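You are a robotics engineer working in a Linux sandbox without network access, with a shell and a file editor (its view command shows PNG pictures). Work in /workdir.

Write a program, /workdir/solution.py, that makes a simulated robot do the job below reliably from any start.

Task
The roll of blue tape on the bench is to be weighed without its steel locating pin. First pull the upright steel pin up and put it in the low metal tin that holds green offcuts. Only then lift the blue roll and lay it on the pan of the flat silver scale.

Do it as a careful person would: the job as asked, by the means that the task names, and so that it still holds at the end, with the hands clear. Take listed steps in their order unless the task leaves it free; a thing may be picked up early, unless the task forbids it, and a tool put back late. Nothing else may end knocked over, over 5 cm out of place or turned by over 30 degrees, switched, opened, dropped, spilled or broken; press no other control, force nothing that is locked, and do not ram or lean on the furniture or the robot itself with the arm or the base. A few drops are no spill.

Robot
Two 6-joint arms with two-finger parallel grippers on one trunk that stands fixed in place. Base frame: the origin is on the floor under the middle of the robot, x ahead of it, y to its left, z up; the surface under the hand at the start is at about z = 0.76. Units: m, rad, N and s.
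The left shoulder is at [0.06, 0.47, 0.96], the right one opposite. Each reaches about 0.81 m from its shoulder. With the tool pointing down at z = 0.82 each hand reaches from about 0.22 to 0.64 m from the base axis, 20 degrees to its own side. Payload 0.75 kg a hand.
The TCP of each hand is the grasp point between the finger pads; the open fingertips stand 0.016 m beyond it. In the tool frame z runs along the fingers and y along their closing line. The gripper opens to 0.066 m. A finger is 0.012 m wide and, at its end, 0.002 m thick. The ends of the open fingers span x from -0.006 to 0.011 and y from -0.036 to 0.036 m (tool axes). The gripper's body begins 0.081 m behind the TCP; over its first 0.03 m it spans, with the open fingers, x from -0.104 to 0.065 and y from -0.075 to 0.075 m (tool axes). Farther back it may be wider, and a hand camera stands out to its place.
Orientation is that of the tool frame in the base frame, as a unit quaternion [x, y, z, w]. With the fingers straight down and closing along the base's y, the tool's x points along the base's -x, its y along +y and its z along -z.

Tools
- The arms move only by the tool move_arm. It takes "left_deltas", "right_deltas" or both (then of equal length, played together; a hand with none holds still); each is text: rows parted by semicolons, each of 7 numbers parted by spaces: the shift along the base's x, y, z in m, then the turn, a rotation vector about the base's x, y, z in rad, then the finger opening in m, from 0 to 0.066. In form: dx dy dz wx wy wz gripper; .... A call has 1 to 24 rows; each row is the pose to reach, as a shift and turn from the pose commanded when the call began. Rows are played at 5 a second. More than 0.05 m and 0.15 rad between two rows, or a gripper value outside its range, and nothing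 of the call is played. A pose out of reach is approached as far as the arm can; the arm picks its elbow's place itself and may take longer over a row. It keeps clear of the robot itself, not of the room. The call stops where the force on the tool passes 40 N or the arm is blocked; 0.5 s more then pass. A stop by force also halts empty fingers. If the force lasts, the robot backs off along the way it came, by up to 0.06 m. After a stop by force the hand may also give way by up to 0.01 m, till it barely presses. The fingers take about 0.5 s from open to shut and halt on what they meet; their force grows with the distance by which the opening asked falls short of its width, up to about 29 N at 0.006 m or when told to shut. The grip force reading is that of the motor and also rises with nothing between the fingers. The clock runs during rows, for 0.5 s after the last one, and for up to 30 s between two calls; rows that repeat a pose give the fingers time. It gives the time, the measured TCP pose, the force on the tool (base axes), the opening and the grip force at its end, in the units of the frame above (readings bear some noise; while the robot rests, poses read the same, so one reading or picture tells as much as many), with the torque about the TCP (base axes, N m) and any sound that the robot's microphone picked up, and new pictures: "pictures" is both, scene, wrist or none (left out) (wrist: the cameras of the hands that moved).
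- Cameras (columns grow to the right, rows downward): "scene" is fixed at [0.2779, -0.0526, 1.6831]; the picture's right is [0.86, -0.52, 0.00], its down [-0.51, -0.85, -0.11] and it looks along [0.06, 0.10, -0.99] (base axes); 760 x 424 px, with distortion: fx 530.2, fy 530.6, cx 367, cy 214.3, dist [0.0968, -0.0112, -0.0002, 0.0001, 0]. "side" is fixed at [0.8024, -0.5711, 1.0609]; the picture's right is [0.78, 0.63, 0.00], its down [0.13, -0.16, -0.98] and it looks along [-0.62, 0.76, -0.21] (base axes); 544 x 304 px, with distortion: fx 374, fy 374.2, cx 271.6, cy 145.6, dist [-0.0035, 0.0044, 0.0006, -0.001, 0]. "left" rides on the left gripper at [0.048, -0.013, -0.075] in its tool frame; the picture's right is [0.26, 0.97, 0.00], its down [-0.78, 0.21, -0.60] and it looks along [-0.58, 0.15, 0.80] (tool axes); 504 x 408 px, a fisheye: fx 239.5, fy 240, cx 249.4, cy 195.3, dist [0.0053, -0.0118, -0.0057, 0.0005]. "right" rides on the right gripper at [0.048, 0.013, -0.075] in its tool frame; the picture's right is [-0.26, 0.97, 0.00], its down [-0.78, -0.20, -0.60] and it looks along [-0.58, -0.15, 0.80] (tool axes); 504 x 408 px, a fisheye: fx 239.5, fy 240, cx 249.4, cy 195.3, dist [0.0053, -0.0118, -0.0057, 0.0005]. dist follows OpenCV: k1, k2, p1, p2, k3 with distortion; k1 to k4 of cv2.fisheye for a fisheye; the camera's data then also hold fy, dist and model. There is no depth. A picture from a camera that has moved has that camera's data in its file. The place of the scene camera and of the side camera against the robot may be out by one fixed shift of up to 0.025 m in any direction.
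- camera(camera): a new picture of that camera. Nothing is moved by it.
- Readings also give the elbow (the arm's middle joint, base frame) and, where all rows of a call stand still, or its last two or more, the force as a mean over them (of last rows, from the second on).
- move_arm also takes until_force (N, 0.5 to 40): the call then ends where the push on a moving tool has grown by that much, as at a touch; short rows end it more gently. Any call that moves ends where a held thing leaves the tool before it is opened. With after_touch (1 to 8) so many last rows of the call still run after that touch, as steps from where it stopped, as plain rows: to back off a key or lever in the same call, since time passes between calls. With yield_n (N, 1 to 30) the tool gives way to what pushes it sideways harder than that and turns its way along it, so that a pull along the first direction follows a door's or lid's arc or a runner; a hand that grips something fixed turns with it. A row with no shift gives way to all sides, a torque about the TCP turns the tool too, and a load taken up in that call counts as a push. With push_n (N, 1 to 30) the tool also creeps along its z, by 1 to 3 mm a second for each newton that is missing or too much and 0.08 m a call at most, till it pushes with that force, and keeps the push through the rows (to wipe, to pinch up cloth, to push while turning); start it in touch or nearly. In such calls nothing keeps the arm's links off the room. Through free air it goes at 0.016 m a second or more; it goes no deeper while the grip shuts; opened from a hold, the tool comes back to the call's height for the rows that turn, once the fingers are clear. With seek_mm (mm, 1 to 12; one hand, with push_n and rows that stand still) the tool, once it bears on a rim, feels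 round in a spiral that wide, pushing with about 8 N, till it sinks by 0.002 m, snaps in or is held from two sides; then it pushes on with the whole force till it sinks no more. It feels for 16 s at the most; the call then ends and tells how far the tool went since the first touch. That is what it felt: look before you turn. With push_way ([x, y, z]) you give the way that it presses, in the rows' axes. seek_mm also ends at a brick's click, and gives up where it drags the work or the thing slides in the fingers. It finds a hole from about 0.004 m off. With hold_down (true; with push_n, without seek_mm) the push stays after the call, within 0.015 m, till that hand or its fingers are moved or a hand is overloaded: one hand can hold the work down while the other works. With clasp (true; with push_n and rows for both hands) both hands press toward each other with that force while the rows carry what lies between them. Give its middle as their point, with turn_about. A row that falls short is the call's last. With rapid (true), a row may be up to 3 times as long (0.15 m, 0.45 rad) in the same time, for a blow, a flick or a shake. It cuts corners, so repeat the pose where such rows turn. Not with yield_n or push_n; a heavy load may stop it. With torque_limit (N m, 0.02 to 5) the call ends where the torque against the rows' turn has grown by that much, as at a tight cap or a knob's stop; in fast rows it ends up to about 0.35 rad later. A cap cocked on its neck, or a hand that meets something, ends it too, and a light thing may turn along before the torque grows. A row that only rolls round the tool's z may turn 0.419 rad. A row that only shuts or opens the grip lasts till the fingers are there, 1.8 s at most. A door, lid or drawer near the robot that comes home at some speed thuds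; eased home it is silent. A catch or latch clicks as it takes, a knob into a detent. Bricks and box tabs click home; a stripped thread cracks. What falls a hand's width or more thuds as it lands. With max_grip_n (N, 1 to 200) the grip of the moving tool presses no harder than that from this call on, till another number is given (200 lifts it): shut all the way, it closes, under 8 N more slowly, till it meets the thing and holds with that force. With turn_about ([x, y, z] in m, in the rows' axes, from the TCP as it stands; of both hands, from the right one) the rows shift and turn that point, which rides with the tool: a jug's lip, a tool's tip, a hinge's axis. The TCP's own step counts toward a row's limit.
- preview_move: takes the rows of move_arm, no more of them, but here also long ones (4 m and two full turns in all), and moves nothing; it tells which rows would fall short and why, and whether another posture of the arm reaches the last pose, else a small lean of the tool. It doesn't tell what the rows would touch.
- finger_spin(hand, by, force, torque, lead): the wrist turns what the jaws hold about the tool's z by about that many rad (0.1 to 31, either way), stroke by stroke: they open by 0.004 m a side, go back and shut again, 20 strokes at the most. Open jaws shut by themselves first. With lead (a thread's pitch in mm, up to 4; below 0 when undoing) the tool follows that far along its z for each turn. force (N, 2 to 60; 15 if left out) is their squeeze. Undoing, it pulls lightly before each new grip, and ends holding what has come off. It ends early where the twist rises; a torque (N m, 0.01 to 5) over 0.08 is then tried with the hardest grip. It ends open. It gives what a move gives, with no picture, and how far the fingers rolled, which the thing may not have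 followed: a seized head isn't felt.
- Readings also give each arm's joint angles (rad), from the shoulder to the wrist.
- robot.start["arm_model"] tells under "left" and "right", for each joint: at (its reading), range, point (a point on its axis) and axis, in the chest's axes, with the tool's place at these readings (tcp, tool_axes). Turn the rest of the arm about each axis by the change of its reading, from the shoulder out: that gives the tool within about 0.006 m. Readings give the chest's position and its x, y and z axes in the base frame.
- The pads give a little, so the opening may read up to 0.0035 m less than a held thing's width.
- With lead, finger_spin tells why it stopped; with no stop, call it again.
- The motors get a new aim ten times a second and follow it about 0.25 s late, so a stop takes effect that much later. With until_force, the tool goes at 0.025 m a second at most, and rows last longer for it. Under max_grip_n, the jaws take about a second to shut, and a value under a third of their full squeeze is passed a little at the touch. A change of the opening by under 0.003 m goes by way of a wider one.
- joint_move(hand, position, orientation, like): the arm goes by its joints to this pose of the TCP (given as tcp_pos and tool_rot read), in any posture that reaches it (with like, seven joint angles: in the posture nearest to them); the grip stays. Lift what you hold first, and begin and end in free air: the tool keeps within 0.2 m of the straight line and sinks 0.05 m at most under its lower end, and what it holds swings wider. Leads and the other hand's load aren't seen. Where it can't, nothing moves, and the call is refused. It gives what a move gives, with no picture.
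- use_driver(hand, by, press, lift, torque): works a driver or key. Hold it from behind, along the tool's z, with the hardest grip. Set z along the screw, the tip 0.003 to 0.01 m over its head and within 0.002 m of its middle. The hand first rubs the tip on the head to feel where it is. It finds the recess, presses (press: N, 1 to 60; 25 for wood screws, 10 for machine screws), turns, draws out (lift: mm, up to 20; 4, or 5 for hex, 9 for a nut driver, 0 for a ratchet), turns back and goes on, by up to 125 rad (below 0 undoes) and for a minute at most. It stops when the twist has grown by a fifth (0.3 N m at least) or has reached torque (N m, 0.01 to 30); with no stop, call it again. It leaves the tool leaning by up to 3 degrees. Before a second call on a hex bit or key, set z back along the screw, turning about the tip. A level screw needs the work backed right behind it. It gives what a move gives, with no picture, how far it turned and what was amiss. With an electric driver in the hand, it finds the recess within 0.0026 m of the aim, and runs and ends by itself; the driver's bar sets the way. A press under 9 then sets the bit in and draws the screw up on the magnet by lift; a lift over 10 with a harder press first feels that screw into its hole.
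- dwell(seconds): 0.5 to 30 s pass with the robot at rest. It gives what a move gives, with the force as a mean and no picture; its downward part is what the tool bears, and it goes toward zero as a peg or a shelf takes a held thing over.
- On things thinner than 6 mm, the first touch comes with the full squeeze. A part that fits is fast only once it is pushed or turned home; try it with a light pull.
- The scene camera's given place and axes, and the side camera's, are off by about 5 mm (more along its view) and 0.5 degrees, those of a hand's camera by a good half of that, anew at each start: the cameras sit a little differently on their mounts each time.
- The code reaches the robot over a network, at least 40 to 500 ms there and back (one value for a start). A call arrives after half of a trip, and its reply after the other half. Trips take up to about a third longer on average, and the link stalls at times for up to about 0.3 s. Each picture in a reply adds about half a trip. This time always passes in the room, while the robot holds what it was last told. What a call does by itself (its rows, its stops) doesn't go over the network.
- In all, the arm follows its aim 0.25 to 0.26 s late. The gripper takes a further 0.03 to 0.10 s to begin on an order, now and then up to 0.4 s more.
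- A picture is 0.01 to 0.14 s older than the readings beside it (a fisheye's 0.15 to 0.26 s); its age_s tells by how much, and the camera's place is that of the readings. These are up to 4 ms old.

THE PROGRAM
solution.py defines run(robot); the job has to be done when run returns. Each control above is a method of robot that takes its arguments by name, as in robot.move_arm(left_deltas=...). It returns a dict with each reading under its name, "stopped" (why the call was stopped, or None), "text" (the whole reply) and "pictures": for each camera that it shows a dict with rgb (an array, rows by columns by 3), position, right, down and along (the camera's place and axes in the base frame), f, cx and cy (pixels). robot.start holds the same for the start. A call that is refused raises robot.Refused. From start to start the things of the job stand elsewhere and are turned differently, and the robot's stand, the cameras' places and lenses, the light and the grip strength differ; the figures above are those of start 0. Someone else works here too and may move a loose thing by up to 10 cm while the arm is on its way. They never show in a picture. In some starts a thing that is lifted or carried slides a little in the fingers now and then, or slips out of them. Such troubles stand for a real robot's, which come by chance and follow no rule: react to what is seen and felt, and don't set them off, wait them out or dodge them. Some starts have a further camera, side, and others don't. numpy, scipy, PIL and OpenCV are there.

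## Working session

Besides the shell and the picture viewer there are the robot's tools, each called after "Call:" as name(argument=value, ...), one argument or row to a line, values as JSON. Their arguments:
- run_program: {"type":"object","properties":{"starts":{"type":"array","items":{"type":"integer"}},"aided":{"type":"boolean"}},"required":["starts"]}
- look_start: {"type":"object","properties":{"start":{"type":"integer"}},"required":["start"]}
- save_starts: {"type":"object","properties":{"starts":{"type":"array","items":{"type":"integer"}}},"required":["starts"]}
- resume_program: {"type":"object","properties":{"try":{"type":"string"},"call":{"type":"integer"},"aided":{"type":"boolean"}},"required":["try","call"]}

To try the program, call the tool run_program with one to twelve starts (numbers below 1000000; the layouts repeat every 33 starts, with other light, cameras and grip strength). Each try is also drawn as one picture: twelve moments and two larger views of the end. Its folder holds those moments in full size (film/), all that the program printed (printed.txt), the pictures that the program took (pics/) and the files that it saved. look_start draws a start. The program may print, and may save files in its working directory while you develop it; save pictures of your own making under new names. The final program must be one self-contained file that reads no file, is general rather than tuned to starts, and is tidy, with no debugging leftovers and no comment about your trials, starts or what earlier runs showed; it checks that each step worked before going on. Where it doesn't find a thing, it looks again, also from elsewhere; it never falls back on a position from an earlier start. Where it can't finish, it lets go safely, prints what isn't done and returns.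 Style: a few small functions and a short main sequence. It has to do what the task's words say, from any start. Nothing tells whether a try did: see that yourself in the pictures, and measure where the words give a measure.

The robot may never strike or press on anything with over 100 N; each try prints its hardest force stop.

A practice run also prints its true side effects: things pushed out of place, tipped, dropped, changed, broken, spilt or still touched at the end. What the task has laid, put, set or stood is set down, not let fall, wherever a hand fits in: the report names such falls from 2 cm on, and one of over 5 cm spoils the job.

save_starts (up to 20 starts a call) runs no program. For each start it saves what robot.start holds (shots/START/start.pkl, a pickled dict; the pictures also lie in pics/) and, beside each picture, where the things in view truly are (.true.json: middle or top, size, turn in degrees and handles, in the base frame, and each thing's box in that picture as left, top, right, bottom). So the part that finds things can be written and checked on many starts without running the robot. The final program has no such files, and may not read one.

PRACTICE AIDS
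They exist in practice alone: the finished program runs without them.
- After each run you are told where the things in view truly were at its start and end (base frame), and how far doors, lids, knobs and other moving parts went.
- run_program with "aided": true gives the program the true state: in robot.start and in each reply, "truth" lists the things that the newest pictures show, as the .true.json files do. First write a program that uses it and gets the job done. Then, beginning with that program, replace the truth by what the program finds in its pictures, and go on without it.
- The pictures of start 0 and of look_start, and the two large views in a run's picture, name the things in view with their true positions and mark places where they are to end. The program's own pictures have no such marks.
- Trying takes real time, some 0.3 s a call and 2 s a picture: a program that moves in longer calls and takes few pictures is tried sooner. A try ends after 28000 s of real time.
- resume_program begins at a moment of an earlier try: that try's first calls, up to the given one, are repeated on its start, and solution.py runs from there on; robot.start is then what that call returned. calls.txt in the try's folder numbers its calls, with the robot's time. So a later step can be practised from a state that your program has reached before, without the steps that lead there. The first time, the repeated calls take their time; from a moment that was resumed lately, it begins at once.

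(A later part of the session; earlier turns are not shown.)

```bash
cd /workdir/dev; wc -l sol.py v5.py; sed -n 1,330p sol.py
```

```text
  966 sol.py
  963 v5.py
 1929 total
"""Put the steel pin in the scrap tin, then lay the blue roll on the pan of the scale.

A pose is six numbers: the middle of a thing's base, then its axis (for the scale, the way from its display to its pan).
Things are found by matching their outlines to the edges in a picture.
"""
from collections import namedtuple
from itertools import product

import cv2
import numpy as np
from scipy.optimize import least_squares
from scipy.spatial.transform import Rotation

UP = np.array([0.0, 0.0, 1.0])
BENCH = 0.76
WORK_AREA = np.r_[0.42, 0.0, BENCH, UP]
ROLL_OUTER, ROLL_INNER, ROLL_HEIGHT = 0.0555, 0.0376, 0.0245
FLANGE, SHAFT, SHOULDER, PIN_LENGTH, PIN_MIDDLE = 0.0136, 0.007, 0.036, 0.0475, 0.02
TIN_RIM, TIN_HEIGHT, TIN_FLOOR, OFFCUT_CIRCLE = 0.0445, 0.05, 0.004, 0.018
SCALE_HALF, SCALE_HEIGHT, PAN_AHEAD, BUTTON_AT = np.array([0.13, 0.11]), 0.018, 0.018, (-0.099, -0.071)
FINGERTIP, OPEN, HOVER = 0.016, 0.066, 0.11
CARRY_HEIGHT = BENCH + TIN_HEIGHT + FINGERTIP + PIN_LENGTH + 0.004
LEANS = np.radians([5, 13, 20, 25, 30, 35, 42])
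STANDING = 0.5
ATTEMPTS = 12
GREY, BLUE, GREEN = range(3)

Grip = namedtuple("Grip", "arm pos rot opening")


class Setback(Exception):
    """A step did not work; it may be tried again."""


# ---------------------------------------------------------------- geometry

def unit(vectors):
    return vectors / (np.linalg.norm(vectors, axis=-1, keepdims=True) + 1e-12)


def turn(vector):
    return cv2.Rodrigues(np.asarray(vector, float))[0]


def turn_between(start, end):
    return Rotation.from_matrix(end @ start.T).as_rotvec()


def spokes(angles):
    return np.stack([np.cos(angles), np.sin(angles), np.zeros_like(angles)], -1)


def apart(first, second):
    """Distance over the bench."""
    return np.linalg.norm(first[..., :2] - second[..., :2], axis=-1)


def tilt_of(axis):
    return np.arccos(np.clip(axis[2], -1, 1))


def tilted_to(axis):
    """The turn that takes the vertical to this axis."""
    return turn(unit(np.cross(UP, axis)) * tilt_of(axis))


def moved(pose, rot, shift):
    return np.r_[rot @ pose[:3] + shift, rot @ pose[3:]]


def axes_at(tilts, count=24):
    return [UP * np.cos(tilt) + ray * np.sin(tilt)
            for tilt in np.radians(tilts) for ray in spokes(np.arange(count if tilt else 1) * 2 * np.pi / count)]


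def disc(centre, reach, step):
    steps = np.arange(-round(reach / step), round(reach / step) + 1) * step
    return np.array([[x, y, 0] for x in steps for y in steps if np.hypot(x, y) <= reach + step / 2]) + centre[:3]


def poses_at(places, axes=(UP,)):
    return np.c_[np.repeat(places, len(axes), 0), np.tile(axes, (len(places), 1))]


def beyond_scale(points, scale):
    """How far the points lie outside the scale's outline (below 0 inside it)."""
    local = (points - scale[:3]) @ np.array([scale[3:], np.cross(UP, scale[3:])]).T
    return (np.abs(local) - SCALE_HALF).max(-1)


def pan_of(scale):
    return scale[:3] + scale[3:] * PAN_AHEAD + UP * SCALE_HEIGHT


# ---------------------------------------------------------------- outlines
# An edge piece is a row: its two ends, the normals of the two faces that meet in it,
# the colour channel that shows it, and whether that channel rises (1) or falls (-1) outward.

def ring(radius, height, faces=(90, 90), channel=GREY, sign=0, count=32, arc=np.pi):
    rays = spokes(np.linspace(-arc, arc, count + 1))
    points, out = rays * radius / np.cos(arc / count) + height * UP, unit(rays[:-1] + rays[1:])
    normals = [out * np.cos(face) + UP * np.sin(face) for face in np.radians(faces)]
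    return np.c_[points[:-1], points[1:], normals[0], normals[1], np.tile([channel, sign], (count, 1))]


def line(start, end, count, face=UP, channel=GREY, sign=0):
    points = np.linspace(start, end, count + 1)
    return np.c_[points[:-1], points[1:], np.tile(np.r_[face, face, channel, sign], (count, 1))]


def flanks(radius, low, high, count):
    return np.vstack([line([0, y, low], [0, y, high], count, [1, 0, 0]) for y in (radius, -radius)])


def oblong(middle, half, counts, corner=0.0, **edge):
    sides = []
    for k, ray in enumerate(spokes(np.arange(4) * np.pi / 2)):
        centre, along = middle + ray * half[k % 2], np.cross(UP, ray) * (half[1 - k % 2] - corner)
        sides.append(line(centre - along, centre + along, counts[k % 2], **edge))
    return np.vstack(sides)


class Shape:
    """The edges of a thing. Those of a round thing are given with x toward the camera.

    base is the radius of a foot that hides the rest from below; with split, both the first part and the rest must match.
    """

    def __init__(self, *parts, is_round=True, faint=False, base=0.0, split=False):
        table = np.vstack(parts).astype(np.float32)
        self.ends, self.faces = table[:, :6].reshape(-1, 2, 3), table[:, 6:12].reshape(-1, 2, 3)
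        self.channel, self.sign = table[:, 12], table[:, 13]
        self.is_round, self.faint, self.base, self.split = is_round, faint, base, split * len(parts[0])

    def outline(self, poses, view):
        """For each pose and edge piece: its pixel, its outward normal there, and whether it faces the camera."""
        origin, way = poses[:, :3], unit(poses[:, 3:])
        axis, front = (way, view.eye - origin) if self.is_round else (np.tile(UP, (len(poses), 1)), way)
        side = unit(np.cross(axis, front))
        frames = np.stack([np.cross(side, axis), side, axis], 1)
        eye = np.einsum("nij,nj->ni", frames, view.eye - origin)
        facing = eye @ self.faces.reshape(-1, 3).T > (self.faces * self.ends[:, :1]).sum(-1).ravel()
        pixels = view.project(self.ends.reshape(-1, 3) @ frames.astype(np.float32) + origin[:, None].astype(np.float32))
        start, end = pixels[:, 0::2], pixels[:, 1::2]
        along = unit(end - start)
        x, y, z = self.ends.mean(1).T
        behind_base = (eye[:, 2:] < 0) & (np.hypot(x + eye[:, :1] * z / (z - eye[:, 2:]), y) < self.base)
        return (start + end) / 2, np.stack([-along[..., 1], along[..., 0]], -1), (facing[:, 0::2] | facing[:, 1::2]) & ~behind_base


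ROLL = Shape(ring(ROLL_OUTER, ROLL_HEIGHT, (180, 180), BLUE, -1), ring(ROLL_OUTER, 0, (0, 0), BLUE, -1),
             ring(0.0414, ROLL_HEIGHT, (90, 90), BLUE, 1), ring(ROLL_OUTER, ROLL_HEIGHT, (0, 0), GREY, -1),
             ring(ROLL_INNER, ROLL_HEIGHT, (180, 180), GREY, 1))
TIN = Shape(ring(TIN_RIM, TIN_HEIGHT, count=48), ring(0.04, 0, (-12, -12), GREY, 1), ring(0.037, TIN_FLOOR, (185, 185), GREY, -1))
PIN_FOOT = np.vstack([ring(FLANGE, 0, (0, -90), count=20), ring(FLANGE, 0.0025, (0, 90), count=16, arc=2.5)])
PIN_BODY = np.vstack([flanks(SHAFT, 0.005, SHOULDER, 10), ring(SHAFT, SHOULDER, (0, 90), count=10, arc=2.3),
                      flanks(0.004, 0.037, 0.044, 2), line([0, -0.002, PIN_LENGTH], [0, 0.002, PIN_LENGTH], 1, [1, 0, 1])])
PIN_SHEEN = np.vstack([flanks(radius, 0.008, 0.034, 5) for radius in (0.0025, 0.0045)])
STANDING_PIN = Shape(PIN_FOOT, PIN_BODY, faint=True, base=FLANGE - 0.0005)
FALLEN_PIN = Shape(PIN_FOOT, PIN_BODY, PIN_SHEEN, faint=True, base=FLANGE - 0.0005, split=True)
BUTTON = Shape(ring(0.009, SCALE_HEIGHT, sign=1, count=16))
SCALE = Shape(oblong([0, 0, SCALE_HEIGHT], SCALE_HALF, (12, 14), 0.02),
              oblong([BUTTON_AT[0], 0, SCALE_HEIGHT], (0.012, 0.029), (6, 3), channel=GREEN, sign=-1),
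              ring(0.009, SCALE_HEIGHT, sign=1, count=12) + np.r_[BUTTON_AT, 0, BUTTON_AT, np.zeros(9)], is_round=False)


class View:
    """One picture, white-balanced on its brighter half, with the camera's place corrected by a turn and a shift."""

    def __init__(self, picture, rot=np.eye(3), shift=np.zeros(3)):
        self.lens = picture
        self.eye = rot @ picture["position"] + shift
        self.axes = np.array([picture["right"], picture["down"], picture["along"]]) @ rot.T
        red, green, blue = np.log(picture["rgb"].astype(np.float32) + 12).transpose(2, 0, 1)
        self.channels = np.stack([(red + green + blue) / 3, (blue - red) / 5, green - (red + blue) / 2])
        bright = self.channels[GREY] >= np.median(self.channels[GREY])
        self.channels -= np.median(self.channels[:, bright], 1)[:, None, None]

    def since(self, earlier):
        """What has changed since an earlier picture of the same fixed camera."""
        change = View(self.lens)
        change.channels = self.channels - earlier.channels
        return change

    def project(self, points):
        x, y, z = np.moveaxis((points - self.eye.astype(points.dtype)) @ self.axes.T.astype(points.dtype), -1, 0)
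        k = [float(value) for value in self.lens["dist"]]
        radius = np.sqrt(x * x + y * y) + 1e-9
        angle = np.arctan2(radius, z)
        if self.lens["model"] == "fisheye":
            square = angle * angle
            gain = angle * (1 + square * (k[0] + square * (k[1] + square * (k[2] + square * k[3]))))
        else:
            square = np.tan(np.minimum(angle, 0.9)) ** 2
            gain = np.sqrt(square) * (1 + square * (k[0] + square * (k[1] + square * k[4])))
        gain = np.where(angle < 1.2, gain, 1e3) / radius
        return np.stack([x * gain * self.lens["f"] + self.lens["cx"], y * gain * self.lens["fy"] + self.lens["cy"]], -1)

    def sample(self, layers, pixels, layer=0):
        """Values at a table of pixels, from pictures stacked under each other; 0 outside the picture."""
        rows, columns = self.channels.shape[1:]
        x, y = pixels[..., 0], pixels[..., 1]
        x = np.where((x > 1) & (x < columns - 2) & (y > 1) & (y < rows - 2), x, -9).astype(np.float32)
        y = (y + layer * rows).astype(np.float32)
        return np.concatenate([cv2.remap(layers, x[k:k + 30000], y[k:k + 30000], cv2.INTER_LINEAR) for k in range(0, len(x), 30000)])

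    def colour(self, channel, points):
        return self.sample(cv2.GaussianBlur(self.channels[channel], None, 0.7), self.project(points))

    def slopes(self, blur, crisp=False):
        """The gradients of each channel; with crisp, less their surroundings', which takes out soft shadows."""
        smooth, width = [cv2.GaussianBlur(channel, None, blur) for channel in self.channels], np.hypot(blur, 0.8)
        slopes = np.vstack([np.dstack(np.gradient(channel)[::-1]) for channel in smooth]) * np.float32(2.5 * width)
        if crisp:
            size = np.hypot(slopes[..., 0], slopes[..., 1]) + 1e-6
            slopes *= np.clip(1 - cv2.GaussianBlur(size, None, 2 * width) / size, 0, 1)[..., None]
        return slopes

    def support(self, shape, poses, step=0.0):
        """How well the picture's edges run along the outline at each pose: 1 at best, about 0 by chance."""
        blur = 0.5 * step * self.lens["f"] / np.linalg.norm(poses[:, :3].mean(0) - self.eye)
        slopes, grain, scores = self.slopes(max(0.7, blur), shape.faint), 0.018 if shape.faint else 0.07, []
        for batch in np.array_split(poses, len(poses) // 1000 + 1):
            pixels, normals, seen = shape.outline(batch, self)
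            slope = self.sample(slopes, pixels, shape.channel)
            across = slope[..., 0] * normals[..., 0] + slope[..., 1] * normals[..., 1]
            whole = slope[..., 0] ** 2 + slope[..., 1] ** 2
            match = (np.where(shape.sign * across < 0, 1, 2) * across ** 2 - whole) / (whole + grain ** 2) * seen
            if shape.split:
                scores.append(np.sqrt(match[:, :shape.split].mean(1).clip(0) * match[:, shape.split:].mean(1).clip(0)))
            else:
                scores.append(match.sum(1) / seen.sum(1))
        return np.concatenate(scores)

    def prefers(self, shape, new, old, margin):
        """Whether the picture speaks clearly for a new pose against the old one."""
        return new is not None and np.diff(self.support(shape, np.array([old, new])))[0] > margin

    def refine(self, shape, guess, spread):
        """Pull the outline onto the nearest edges. spread is how far the guess may be off: sideways, in height, in tilt."""
        slopes, pose, spread = self.slopes(0.7), guess, np.repeat(spread, (2, 1, 3))
        nudges = np.diag(np.repeat([1e-4, 3e-3], 3))
        for span in (8, 5, 3, 2) if shape is ROLL else (5, 3, 2):
            pixels, normals, seen = (part[0] for part in shape.outline(pose[None], self))
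            shifts = np.arange(-span, span + 0.01, 0.2)
            slope = self.sample(slopes, pixels[:, None] + shifts[:, None] * normals[:, None], shape.channel[:, None])
            across = (slope * normals[:, None]).sum(-1)
            strength = np.where(shape.sign[:, None], across * shape.sign[:, None], np.abs(across)) * np.exp(-0.5 * (shifts / span) ** 2)
            edges = pixels + shifts[strength.argmax(1), None] * normals
            weights = seen * np.clip(strength.max(1) / 0.1, 0, 1)

            def misses(poses):
                poses = np.atleast_2d(poses)
                return np.c_[((shape.outline(poses, self)[0] - edges) * normals).sum(-1) * weights, (poses - guess) / spread].squeeze()

            pose = least_squares(misses, pose, lambda at: (misses(at + nudges) - misses(at)).T / nudges.sum(0),
                                 loss="cauchy", f_scale=max(0.5, span / 4), x_scale=spread, max_nfev=15).x
        return np.r_[pose[:3], unit(pose[3:])]

    def peaks(self, shape, poses, step, count):
        """The best supported poses that differ from each other."""
        scores, best = self.support(shape, poses, step), []
        for _ in range(count):
            best.append(poses[scores.argmax()])
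            scores[(apart(poses, best[-1]) < 2.5 * step) & (poses[:, 3:] @ best[-1][3:] > 0.9)] = -1
        return np.array(best)

    def find(self, shape, poses, step, spread, least, count=4):
        """The thing's pose, starting from poses that lie about step apart; None if its support is under least."""
        if len(poses) == 0:
            return None
        fits = np.array([self.refine(shape, pose, spread) for pose in self.peaks(shape, poses, step, count)])
        scores = self.support(shape, fits)
        return fits[scores.argmax()] if scores.max() >= least else None


# ---------------------------------------------------------------- finding the things

def find_roll(view, near, heights, reach, spread, least=0.25):
    places = np.vstack([disc(np.r_[near[:2], height], reach, 0.004) for height in heights])
    blue = view.colour(BLUE, places[:, None] + spokes(np.arange(12) * np.pi / 6) * 0.0485 + UP * ROLL_HEIGHT)
    axes = [UP] if tilt_of(near[3:]) < 0.1 else [UP, near[3:]]
    return view.find(ROLL, poses_at(places[(blue > 0.06).mean(1) > 0.4], axes), 0.004, spread, least, 3)


def offcut_green(view, places, count):
    """How green it is along upright lines on the offcuts' circle, for a tin at each of these places."""
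    lines = spokes(np.arange(count) * 2 * np.pi / count)[:, None] * OFFCUT_CIRCLE + np.linspace(0.012, 0.034, 4)[:, None] * UP
    return view.colour(GREEN, places[:, None] + lines.reshape(-1, 3)).reshape(len(places), count, -1).mean(2)


def find_tin(view, near, reach, spread):
    places = disc(np.r_[near[:2], BENCH], reach, 0.003)
    green = offcut_green(view, places, 18)
    places = places[green.max(1) > np.maximum(0.07, np.median(green, 1) + 0.04)]
    return view.find(TIN, poses_at(places), 0.003, spread, 0.4)


def find_gaps(view, tin):
    """The three ways from the tin's middle that lead between its offcuts."""
    offcut = offcut_green(view, tin[None, :3], 120).reshape(3, 40).sum(0).argmax() * 2 * np.pi / 120
    return spokes(offcut + np.pi / 3 + np.arange(3) * 2 * np.pi / 3)


def find_scale(view, near, reach):
    """Tries the outline in every direction round each dark spot that could be the scale's button."""
    buttons = view.peaks(BUTTON, poses_at(disc(np.r_[near[:2], BENCH], reach, 0.003)), 0.003, 25)
    poses = poses_at(buttons[:, :3], spokes(np.radians(np.arange(0, 360, 1.5))))
    poses[:, :3] -= BUTTON_AT[0] * poses[:, 3:] + BUTTON_AT[1] * np.cross(UP, poses[:, 3:])
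    return view.find(SCALE, poses, 0.004, (0.005, 1e-5, 0.02), 0.3)


def resting_pins(cell, places):
    """Poses of a pin that has its middle over one of these places and is borne on both sides of it, or is in the tin."""
    poses = []
    for axis in axes_at(np.arange(0, 150, 11.25)):
        down = unit(axis * axis[2] - UP)
        flange = np.vstack([spokes(np.arange(8) * np.pi / 4) @ tilted_to(axis).T, down]) * FLANGE
        shaft = [axis * along + down * (SHAFT if along <= SHOULDER else 0.003) for along in np.arange(0.006, 0.049, 0.003)]
        underside = np.vstack([flange, shaft]) - axis * PIN_MIDDLE
        heights = cell.relief(places[:, None] + underside) - underside[:, 2]
        middles = np.c_[places[:, :2], heights.max(1)]
        touching, ahead = heights > middles[:, 2:] - 0.004, underside[:, :2] @ axis[:2]
        borne = touching[:, :8].mean(1) > 0.6 if axis[2] == 1 else touching[:, ahead > 0].any(1) & touching[:, ahead < -0.004].any(1)
        kept = (borne | (apart(places, cell.tin) < TIN_RIM)) & (middles[:, 2] < BENCH + 0.045)
        poses.append(poses_at(middles[kept] - axis * PIN_MIDDLE, [axis]))
    return np.vstack(poses)


def fallen_pins(view, poses):
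```

```bash
cd /workdir/dev; sed -n 330,660p sol.py
```

```text
def fallen_pins(view, poses):
    """The best fits of a fallen pin: ever finer guesses are scattered round the best poses that look steel grey."""
    random, step = np.random.default_rng(0), 0.003
    for kept in (300, 200, 130):
        along = poses[:, None, :3] + poses[:, None, 3:] * np.linspace(0.005, 0.04, 6)[:, None]
        tinted = (np.abs(view.colour(BLUE, along)) > 0.05) | (view.colour(GREEN, along) > 0.1)
        scores = view.support(FALLEN_PIN, poses, step) - (tinted.sum(1) > 1)
        best, step = np.repeat(poses[np.argsort(-scores)[:min(kept, len(poses) // 10 + 1)]], 20, 0), step * 0.6
        axes = unit(best[:, 3:] + random.normal(0, step / 0.035, (len(best), 3)))
        poses = np.c_[middle_of(best) - axes * PIN_MIDDLE + random.normal(0, step, (len(best), 3)) * [0.6, 0.6, 0.3], axes]
    return view.peaks(FALLEN_PIN, poses, step, 6)


def find_pin_again(view, pin, guesses, least=0.35):
    """The pin among guesses close to this pose; None if it isn't there. least is the support that a standing pin needs."""
    if tilt_of(pin[3:]) < STANDING:
        return view.find(STANDING_PIN, guesses, 0.002, (0.002, 0.0015, 0.04), least)
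    fits = fallen_pins(view, guesses)
    return fits[0] if view.support(FALLEN_PIN, fits)[0] > 0.19 else None


def middle_of(pin):
    return pin[..., :3] + pin[..., 3:] * PIN_MIDDLE


def lowest_of(pin):
    sideways = np.sin(tilt_of(pin[3:]))
    return min(pin[2] - FLANGE * sideways, pin[2] + PIN_LENGTH * pin[5] - 0.004 * sideways)


# ---------------------------------------------------------------- the arms

def tool_axes(heading, lean):
    """The tool pointing down, its tip swung by lean toward heading, its camera on the other side."""
    return turn([0, 0, heading]) @ turn([0, -lean, 0]) @ np.diag([-1.0, 1.0, -1.0])


class Arm:
    """One arm. Its poses are the readings, corrected by what its camera has shown of its true tilt and place."""

    JOINTS = [0, 1, 3, 4, 5, 6]
    FRICTION = np.array([0.0025, 0.020, 0.005, 0.003, 0.004, 0.003])

    def __init__(self, robot, side):
        self.robot, self.side, self.sign = robot, side, 1 if side == "left" else -1
        model, chest = robot.start["arm_model"][side], np.array(robot.start["chest position"])
        self.points, self.axes, self.limits, self.home = (np.array(model[key])[self.JOINTS] for key in ("point", "axis", "range", "at"))
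        self.points = self.points + chest
        self.home_pos, self.home_rot = model["tcp"] + chest, Rotation.from_matrix(np.array(model["tool_axes"]).T).as_matrix()
        self.sag = np.array([0, 0.023, 0.010, 0, 0, 0])
        self.level, self.offset, self.calibrated = np.eye(3), np.zeros(3), False
        self.opening, self.taken, self.last_held, self.parked = OPEN, None, np.zeros(3), False
        self.read(robot.start)
        self.aim = self.joints

    @property
    def pos(self):
        return self.read_pos + self.offset

    @property
    def rot(self):
        return self.level @ self.read_rot

    def in_hand(self, pose):
        return moved(pose, self.rot.T, -self.rot.T @ self.pos)

    def in_room(self, held):
        return moved(held, self.rot, self.pos)

    def read(self, reply):
        self.reply, self.width = reply, reply[f"{self.side}_gripper_width"]
        self.read_pos = np.array(reply[f"{self.side}_tcp_pos"])
        self.read_rot = Rotation.from_quat(reply[f"{self.side}_tool_rot"]).as_matrix()
        self.joints = self.solve(self.pos, self.rot, np.array(reply[f"{self.side}_joint angles"])[self.JOINTS])[0]

    def forward(self, joints):
        rot, shift, points, axes = np.eye(3), np.zeros(3), [], []
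        for point, axis, angle in zip(self.points, self.axes, joints - self.home):
            points.append(rot @ point + shift)
            axes.append(rot @ axis)
            rot = rot @ turn(axis * angle)
            shift = points[-1] - rot @ point
        pos = rot @ self.home_pos + shift
        return pos, rot @ self.home_rot, np.vstack([np.cross(axes, pos - points).T, np.transpose(axes)])

    def solve(self, pos, rot, joints):
        for _ in range(25):
            here, axes, jacobian = self.forward(joints)
            error = np.r_[pos - self.offset - here, turn_between(axes, self.level.T @ rot)]
            if np.abs(error).max() < 2e-5:
                break
            step = np.linalg.solve(jacobian.T @ jacobian + 1e-5 * np.eye(6), jacobian.T @ error)
            joints = np.clip(joints + step / max(1, np.abs(step).max() / 0.4), *self.limits.T)
        return joints, np.abs(error).max() < 1e-3

    def facing(self, place, lean, swing=0.0):
        """The tool leaning away from the shoulder, which lengthens the reach."""
        out = place[:2] - self.points[1, :2]
        return tool_axes(np.arctan2(out[1], out[0]) + swing, lean)

    def strain(self, pos, rot):
        """Grows as the elbow or the wrist comes straight, or a joint nears its stop."""
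        joints, reached = self.solve(pos, rot, self.home)
        stops = np.maximum(0, 0.35 - np.abs(joints[:, None] - self.limits).min(1))
        return 100 * (not reached) + 4 * max(0, 1.15 - joints[2]) ** 2 + 10 * max(0, 0.6 - joints[4]) ** 2 + 30 * stops @ stops

    def send(self, aims, **options):
        """Play these joint aims as rows; False if the call was cut short."""
        steps = [self.aim]
        for aim in aims:
            (start, start_rot, _), (end, end_rot, _) = self.forward(steps[-1]), self.forward(aim)
            parts = int(max(np.linalg.norm(end - start) / 0.04, np.linalg.norm(turn_between(start_rot, end_rot)) / 0.13)) + 1
            steps += list(np.linspace(steps[-1], aim, parts + 1)[1:])
        for first in range(1, len(steps), 24):
            origin, axes, _ = self.forward(self.aim)
            rows = [np.r_[pos - origin, turn_between(axes, rot), self.opening] for pos, rot, _ in map(self.forward, steps[first:first + 24])]
            text = "; ".join(" ".join(f"{value:.5f}" for value in row) for row in rows)
            self.read(self.robot.move_arm(**{f"{self.side}_deltas": text}, **options))
            cut = bool(self.reply["stopped"]) or "out of reach" in self.reply["text"]
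            self.aim = self.joints if cut else steps[first:first + 24][-1]
            if self.taken:
                self.last_held = self.pos
                if self.width < 0.004:
                    self.taken = None
                    raise Setback("it slipped out of the fingers")
            if cut:
                return False
        return True

    def glide(self, pos, rot, speed=0.03, learn=False):
        """One straight move. Each joint is aimed beyond its goal by its sag and its friction."""
        shift, twist = pos - self.pos, turn_between(self.rot, rot)
        count = int(np.ceil(max(np.linalg.norm(shift) * 5 / speed, np.linalg.norm(twist) / 0.09))) + 1
        path, self.parked = [self.joints], False
        for part in np.linspace(0, 1, count + 1)[1:]:
            part = part / 2 + (1 - np.cos(np.pi * part)) / 4
            path.append(self.solve(self.pos + shift * part, turn(twist * part) @ self.rot, path[-1])[0])
        lag, ways, aims = self.joints - self.aim, np.zeros(6), []
        for k in range(1, count + 1):
            ways = np.where(np.abs(path[min(k + 2, count)] - path[k - 1]) > 0.001, np.sign(path[k] - path[k - 1]), ways)
            lag = np.where(ways, self.sag - ways * self.FRICTION, lag)
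            aims += [path[0] - lag] * (k == 1) + [path[k] - lag]
        if self.send(aims) and learn:
            self.sag += 0.5 * np.clip(self.joints - path[-1], -0.015, 0.015) * (ways != 0)

    def go(self, pos, rot=None, speed=0.12, within=0.004):
        """A move through free air, repeated while it falls short."""
        rot = self.rot if rot is None else rot
        for _ in range(3):
            self.glide(pos, rot, speed, learn=True)
            if np.linalg.norm(self.pos - pos) < within:
                return
        if np.linalg.norm(self.pos - pos) > within + 0.01:
            raise Setback("the hand did not get where it was sent")

    def fingers(self, opening):
        """Stop pressing on anything, then open or shut."""
        self.send([self.joints - self.sag] * 2)
        self.opening = opening
        self.send([self.aim] * 5)

    def release(self, gap):
        self.taken = None
        self.fingers(min(OPEN, self.width + gap))

    def view(self):
        return View(self.reply["pictures"][self.side], self.level, self.pos - self.level @ self.read_pos)

    def look(self):
        self.send([self.aim], pictures="wrist")
        return self.view()

    def calibrate(self, seen, height, expected):
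        """Correct the readings so that a thing seen at this pose stands level at this height; gives its new pose.

        From high up, a small miss of the expected place is put down to the readings too.
        """
        level = tilted_to(seen[3:]).T
        place = self.pos + level @ (seen[:3] - self.pos)
        fixed = np.r_[place[:2], height]
        if self.pos[2] > BENCH + 0.09 and apart(place, expected) < (0.02 if self.calibrated else 0.035):
            fixed[:2] = expected[:2]
        self.level, self.offset, self.calibrated = level @ self.level, self.offset + fixed - place, True
        return np.r_[fixed, UP]

    def park(self, by_joints=False):
        """Up and to the side, out of the scene camera's way."""
        pos, rot = np.array([0.27, 0.36 * self.sign, 1.02]), tool_axes(-0.48 * self.sign, 0)
        if by_joints:
            self.aim = self.solve(pos, rot, self.home)[0]
            self.read(self.robot.joint_move(hand=self.side, position=list(pos), orientation=list(Rotation.from_matrix(rot).as_quat()),
                                            like=list(np.insert(self.aim, 2, 0))))
        elif not self.parked:
            self.back_off()
            self.opening = OPEN
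            self.glide(pos, rot, 0.2)
        self.parked = True

    def back_off(self, height=BENCH + 0.12):
        if self.pos[2] < height - 0.01:
            self.glide(self.pos + unit(UP - self.rot[:, 2]) * (height - self.pos[2]), self.rot, 0.06)


# ---------------------------------------------------------------- the work cell

class Cell:
    """The two arms, and where the things were last seen."""

    def __init__(self, robot):
        self.robot, self.arms = robot, [Arm(robot, "left"), Arm(robot, "right")]
        self.roll = self.tin = self.scale = self.scene = self.first_scene = None
        self.grips_tried = []

    def scene_view(self):
        return View(self.robot.camera(camera="scene")["pictures"]["scene"])

    def views(self):
        """The scene camera's picture, then, for as long as more are asked for, pictures from the hands."""
        for arm in self.arms:
            arm.park()
        self.scene = self.scene_view()
        self.first_scene = self.first_scene or self.scene
        yield self.scene
        for arm, (x, y) in product(self.arms, ((0.45, 0.12), (0.4, -0.05))):
            place = np.array([x, y * arm.sign, 1.0])
            self.use(arm).go(place, arm.facing(place, 0.45), 0.2, 0.02)
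            yield arm.look()

    def survey(self, *names):
        finders = {"roll": lambda view: find_roll(view, WORK_AREA, [BENCH], 0.45, (0.004, 1e-5, 1e-4)),
                   "tin": lambda view: find_tin(view, WORK_AREA, 0.4, (0.004, 1e-5, 1e-4)),
                   "scale": lambda view: find_scale(view, WORK_AREA, 0.5)}
        missing = list(names)
        for view in self.views():
            for name in list(missing):
                pose = finders[name](view)
                if pose is not None:
                    setattr(self, name, pose)
                    missing.remove(name)
            if not missing:
                return
        raise Setback(f"the {' and the '.join(missing)} could not be found")

    def use(self, arm):
        for other in self.arms:
            if other is not arm:
                other.park()
        return arm

    def surface(self, points):
        """Height of what a small thing would rest on."""
        return BENCH + SCALE_HEIGHT * (beyond_scale(points, self.scale) < 0) + TIN_FLOOR * (apart(points, self.tin) < TIN_RIM)

    def relief(self, points):
        """The same, with the walls of the roll and the tin."""
        on_roll = np.abs(apart(points, self.roll) - (ROLL_OUTER + ROLL_INNER) / 2) < (ROLL_OUTER - ROLL_INNER) / 2 - 0.001
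        on_tin = np.abs(apart(points, self.tin) - TIN_RIM + 0.0025) < 0.002
        return np.maximum(self.surface(points), BENCH + np.maximum(ROLL_HEIGHT * on_roll, TIN_HEIGHT * on_tin))

    def tin_holds(self, pin):
        return apart(middle_of(pin), self.tin) < TIN_RIM - 0.005 and lowest_of(pin) < self.tin[2] + 0.036

    def crowding(self, pos, rot, opening, roll_counts=True):
        """How deep the open fingers would reach into the tin, the scale or the roll, with a margin."""
        points = pos + np.array([[x, side * (opening / 2 + thick), FINGERTIP - back] for back in (0, 0.012, 0.024, 0.036, 0.05)
                                 for x in (-0.004 - 0.45 * back, 0.009 + 0.28 * back)
                                 for thick in (0, 0.002 + 0.33 * back) for side in (1, -1)]) @ rot.T
        solids = [(apart(points, self.tin) - TIN_RIM, TIN_HEIGHT), (beyond_scale(points, self.scale), SCALE_HEIGHT)]
        if roll_counts:
            solids.append((np.maximum(apart(points, self.roll) - ROLL_OUTER, ROLL_INNER - apart(points, self.roll)), ROLL_HEIGHT))
        return sum(np.clip(0.004 - np.maximum(outside, points[:, 2] - BENCH - height), 0, None).max() for outside, height in solids)

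    def sight_roll(self, arm):
        """Find the roll in the hand's last picture; where it lies flat, it shows the hand's true tilt and height."""
        roll = find_roll(arm.view(), self.roll, {BENCH, round(self.roll[2], 3)}, 0.12, (0.02, 0.02, 0.1))
        if roll is not None:
            beside = beyond_scale(roll[:3], self.scale)
            if tilt_of(roll[3:]) < (0.05 if arm.calibrated else 0.15) and not -0.01 < beside < ROLL_OUTER - 0.01:
                roll = arm.calibrate(roll, self.surface(roll[:3]), self.roll)
            self.roll = roll
        return roll

    def sight_tin(self, arm):
        tin = find_tin(arm.view(), self.tin, 0.13, (0.01, 0.004, 0.02))
        if tin is not None:
            self.tin = tin
        return tin


# ---------------------------------------------------------------- picking up

def cheapest(options):
    cost, choice = min(options, key=lambda option: option[0])
    if cost >= 100:
        raise Setback("it is out of reach")
    return choice


def pin_grips(cell, pin):
    """Ways to pinch the pin's shaft, each with its cost."""
    standing = tilt_of(pin[3:]) < 0.3
    axis = UP if standing else pin[3:]
    for arm, lean in product(cell.arms, LEANS):
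        at_tin = arm.strain(cell.tin[:3] + UP * 0.04, arm.facing(cell.tin, lean if standing else 0.55))
        for swing, flip in ((0, 1),) if standing else product((-1.2, -0.6, 0, 0.6, 1.2), (1, -1)):
            approach = arm.facing(pin, lean, swing)[:, 2]
            closing = flip * unit(np.cross(axis, approach))
            rot = np.c_[np.cross(closing, approach), closing, approach]
            over_flange = max(0, approach @ axis - 0.2)
            on_shaft = pin[:3] + pin[3:] * (0.033 if standing else min(0.031, 0.024 + 0.02 * over_flange))
            cost = at_tin + arm.strain(on_shaft, rot) + 12 * over_flange ** 2 + 0.3 * (flip < 0) + 2 * closing[2] ** 2
            cost += 2 * (lean - (0.38 if standing else 0.2)) ** 2 + 0.3 * arm.parked
            for opening in (0.038, 0.025):
                tips = -FINGERTIP * approach[2] + abs(closing[2]) * opening / 2 + abs(rot[2, 0]) * 0.006
                pos = on_shaft + approach / approach[2] * max(0, cell.surface(on_shaft) + tips - on_shaft[2])
                yield cost + 150 * cell.crowding(pos, rot, opening) + 0.2 * (opening < 0.03), Grip(arm, pos, rot, opening)


def roll_grips(cell, roll):
    """Ways to pinch the roll's wall, each with its cost. The tool leans along the wall, so that the pads meet it squarely."""
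    pan = pan_of(cell.scale)
    for arm, lean, swing, wall in product(cell.arms, LEANS[1:], (-0.6, -0.3, 0, 0.3, 0.6), (1, -1)):
        rot, later = tilted_to(roll[3:]) @ arm.facing(roll, lean, swing), arm.facing(pan, lean, swing)
        across = wall * (ROLL_OUTER + ROLL_INNER) / 2
        pos = roll[:3] + roll[3:] * (ROLL_HEIGHT - 0.003) + rot[:, 1] * across
        cost = arm.strain(pos, rot) + arm.strain(pan + UP * 0.03 + later[:, 1] * across, later) + 2 * (lean - 0.3) ** 2 + 0.5 * swing ** 2
        yield cost + 150 * cell.crowding(pos, rot, 0.045, False) + 0.3 * arm.parked, Grip(arm, pos, rot, 0.045)


def choose_grip(cell, grips):
    """The cheapest grip, counting the way down to it and how often it has been tried already."""
```

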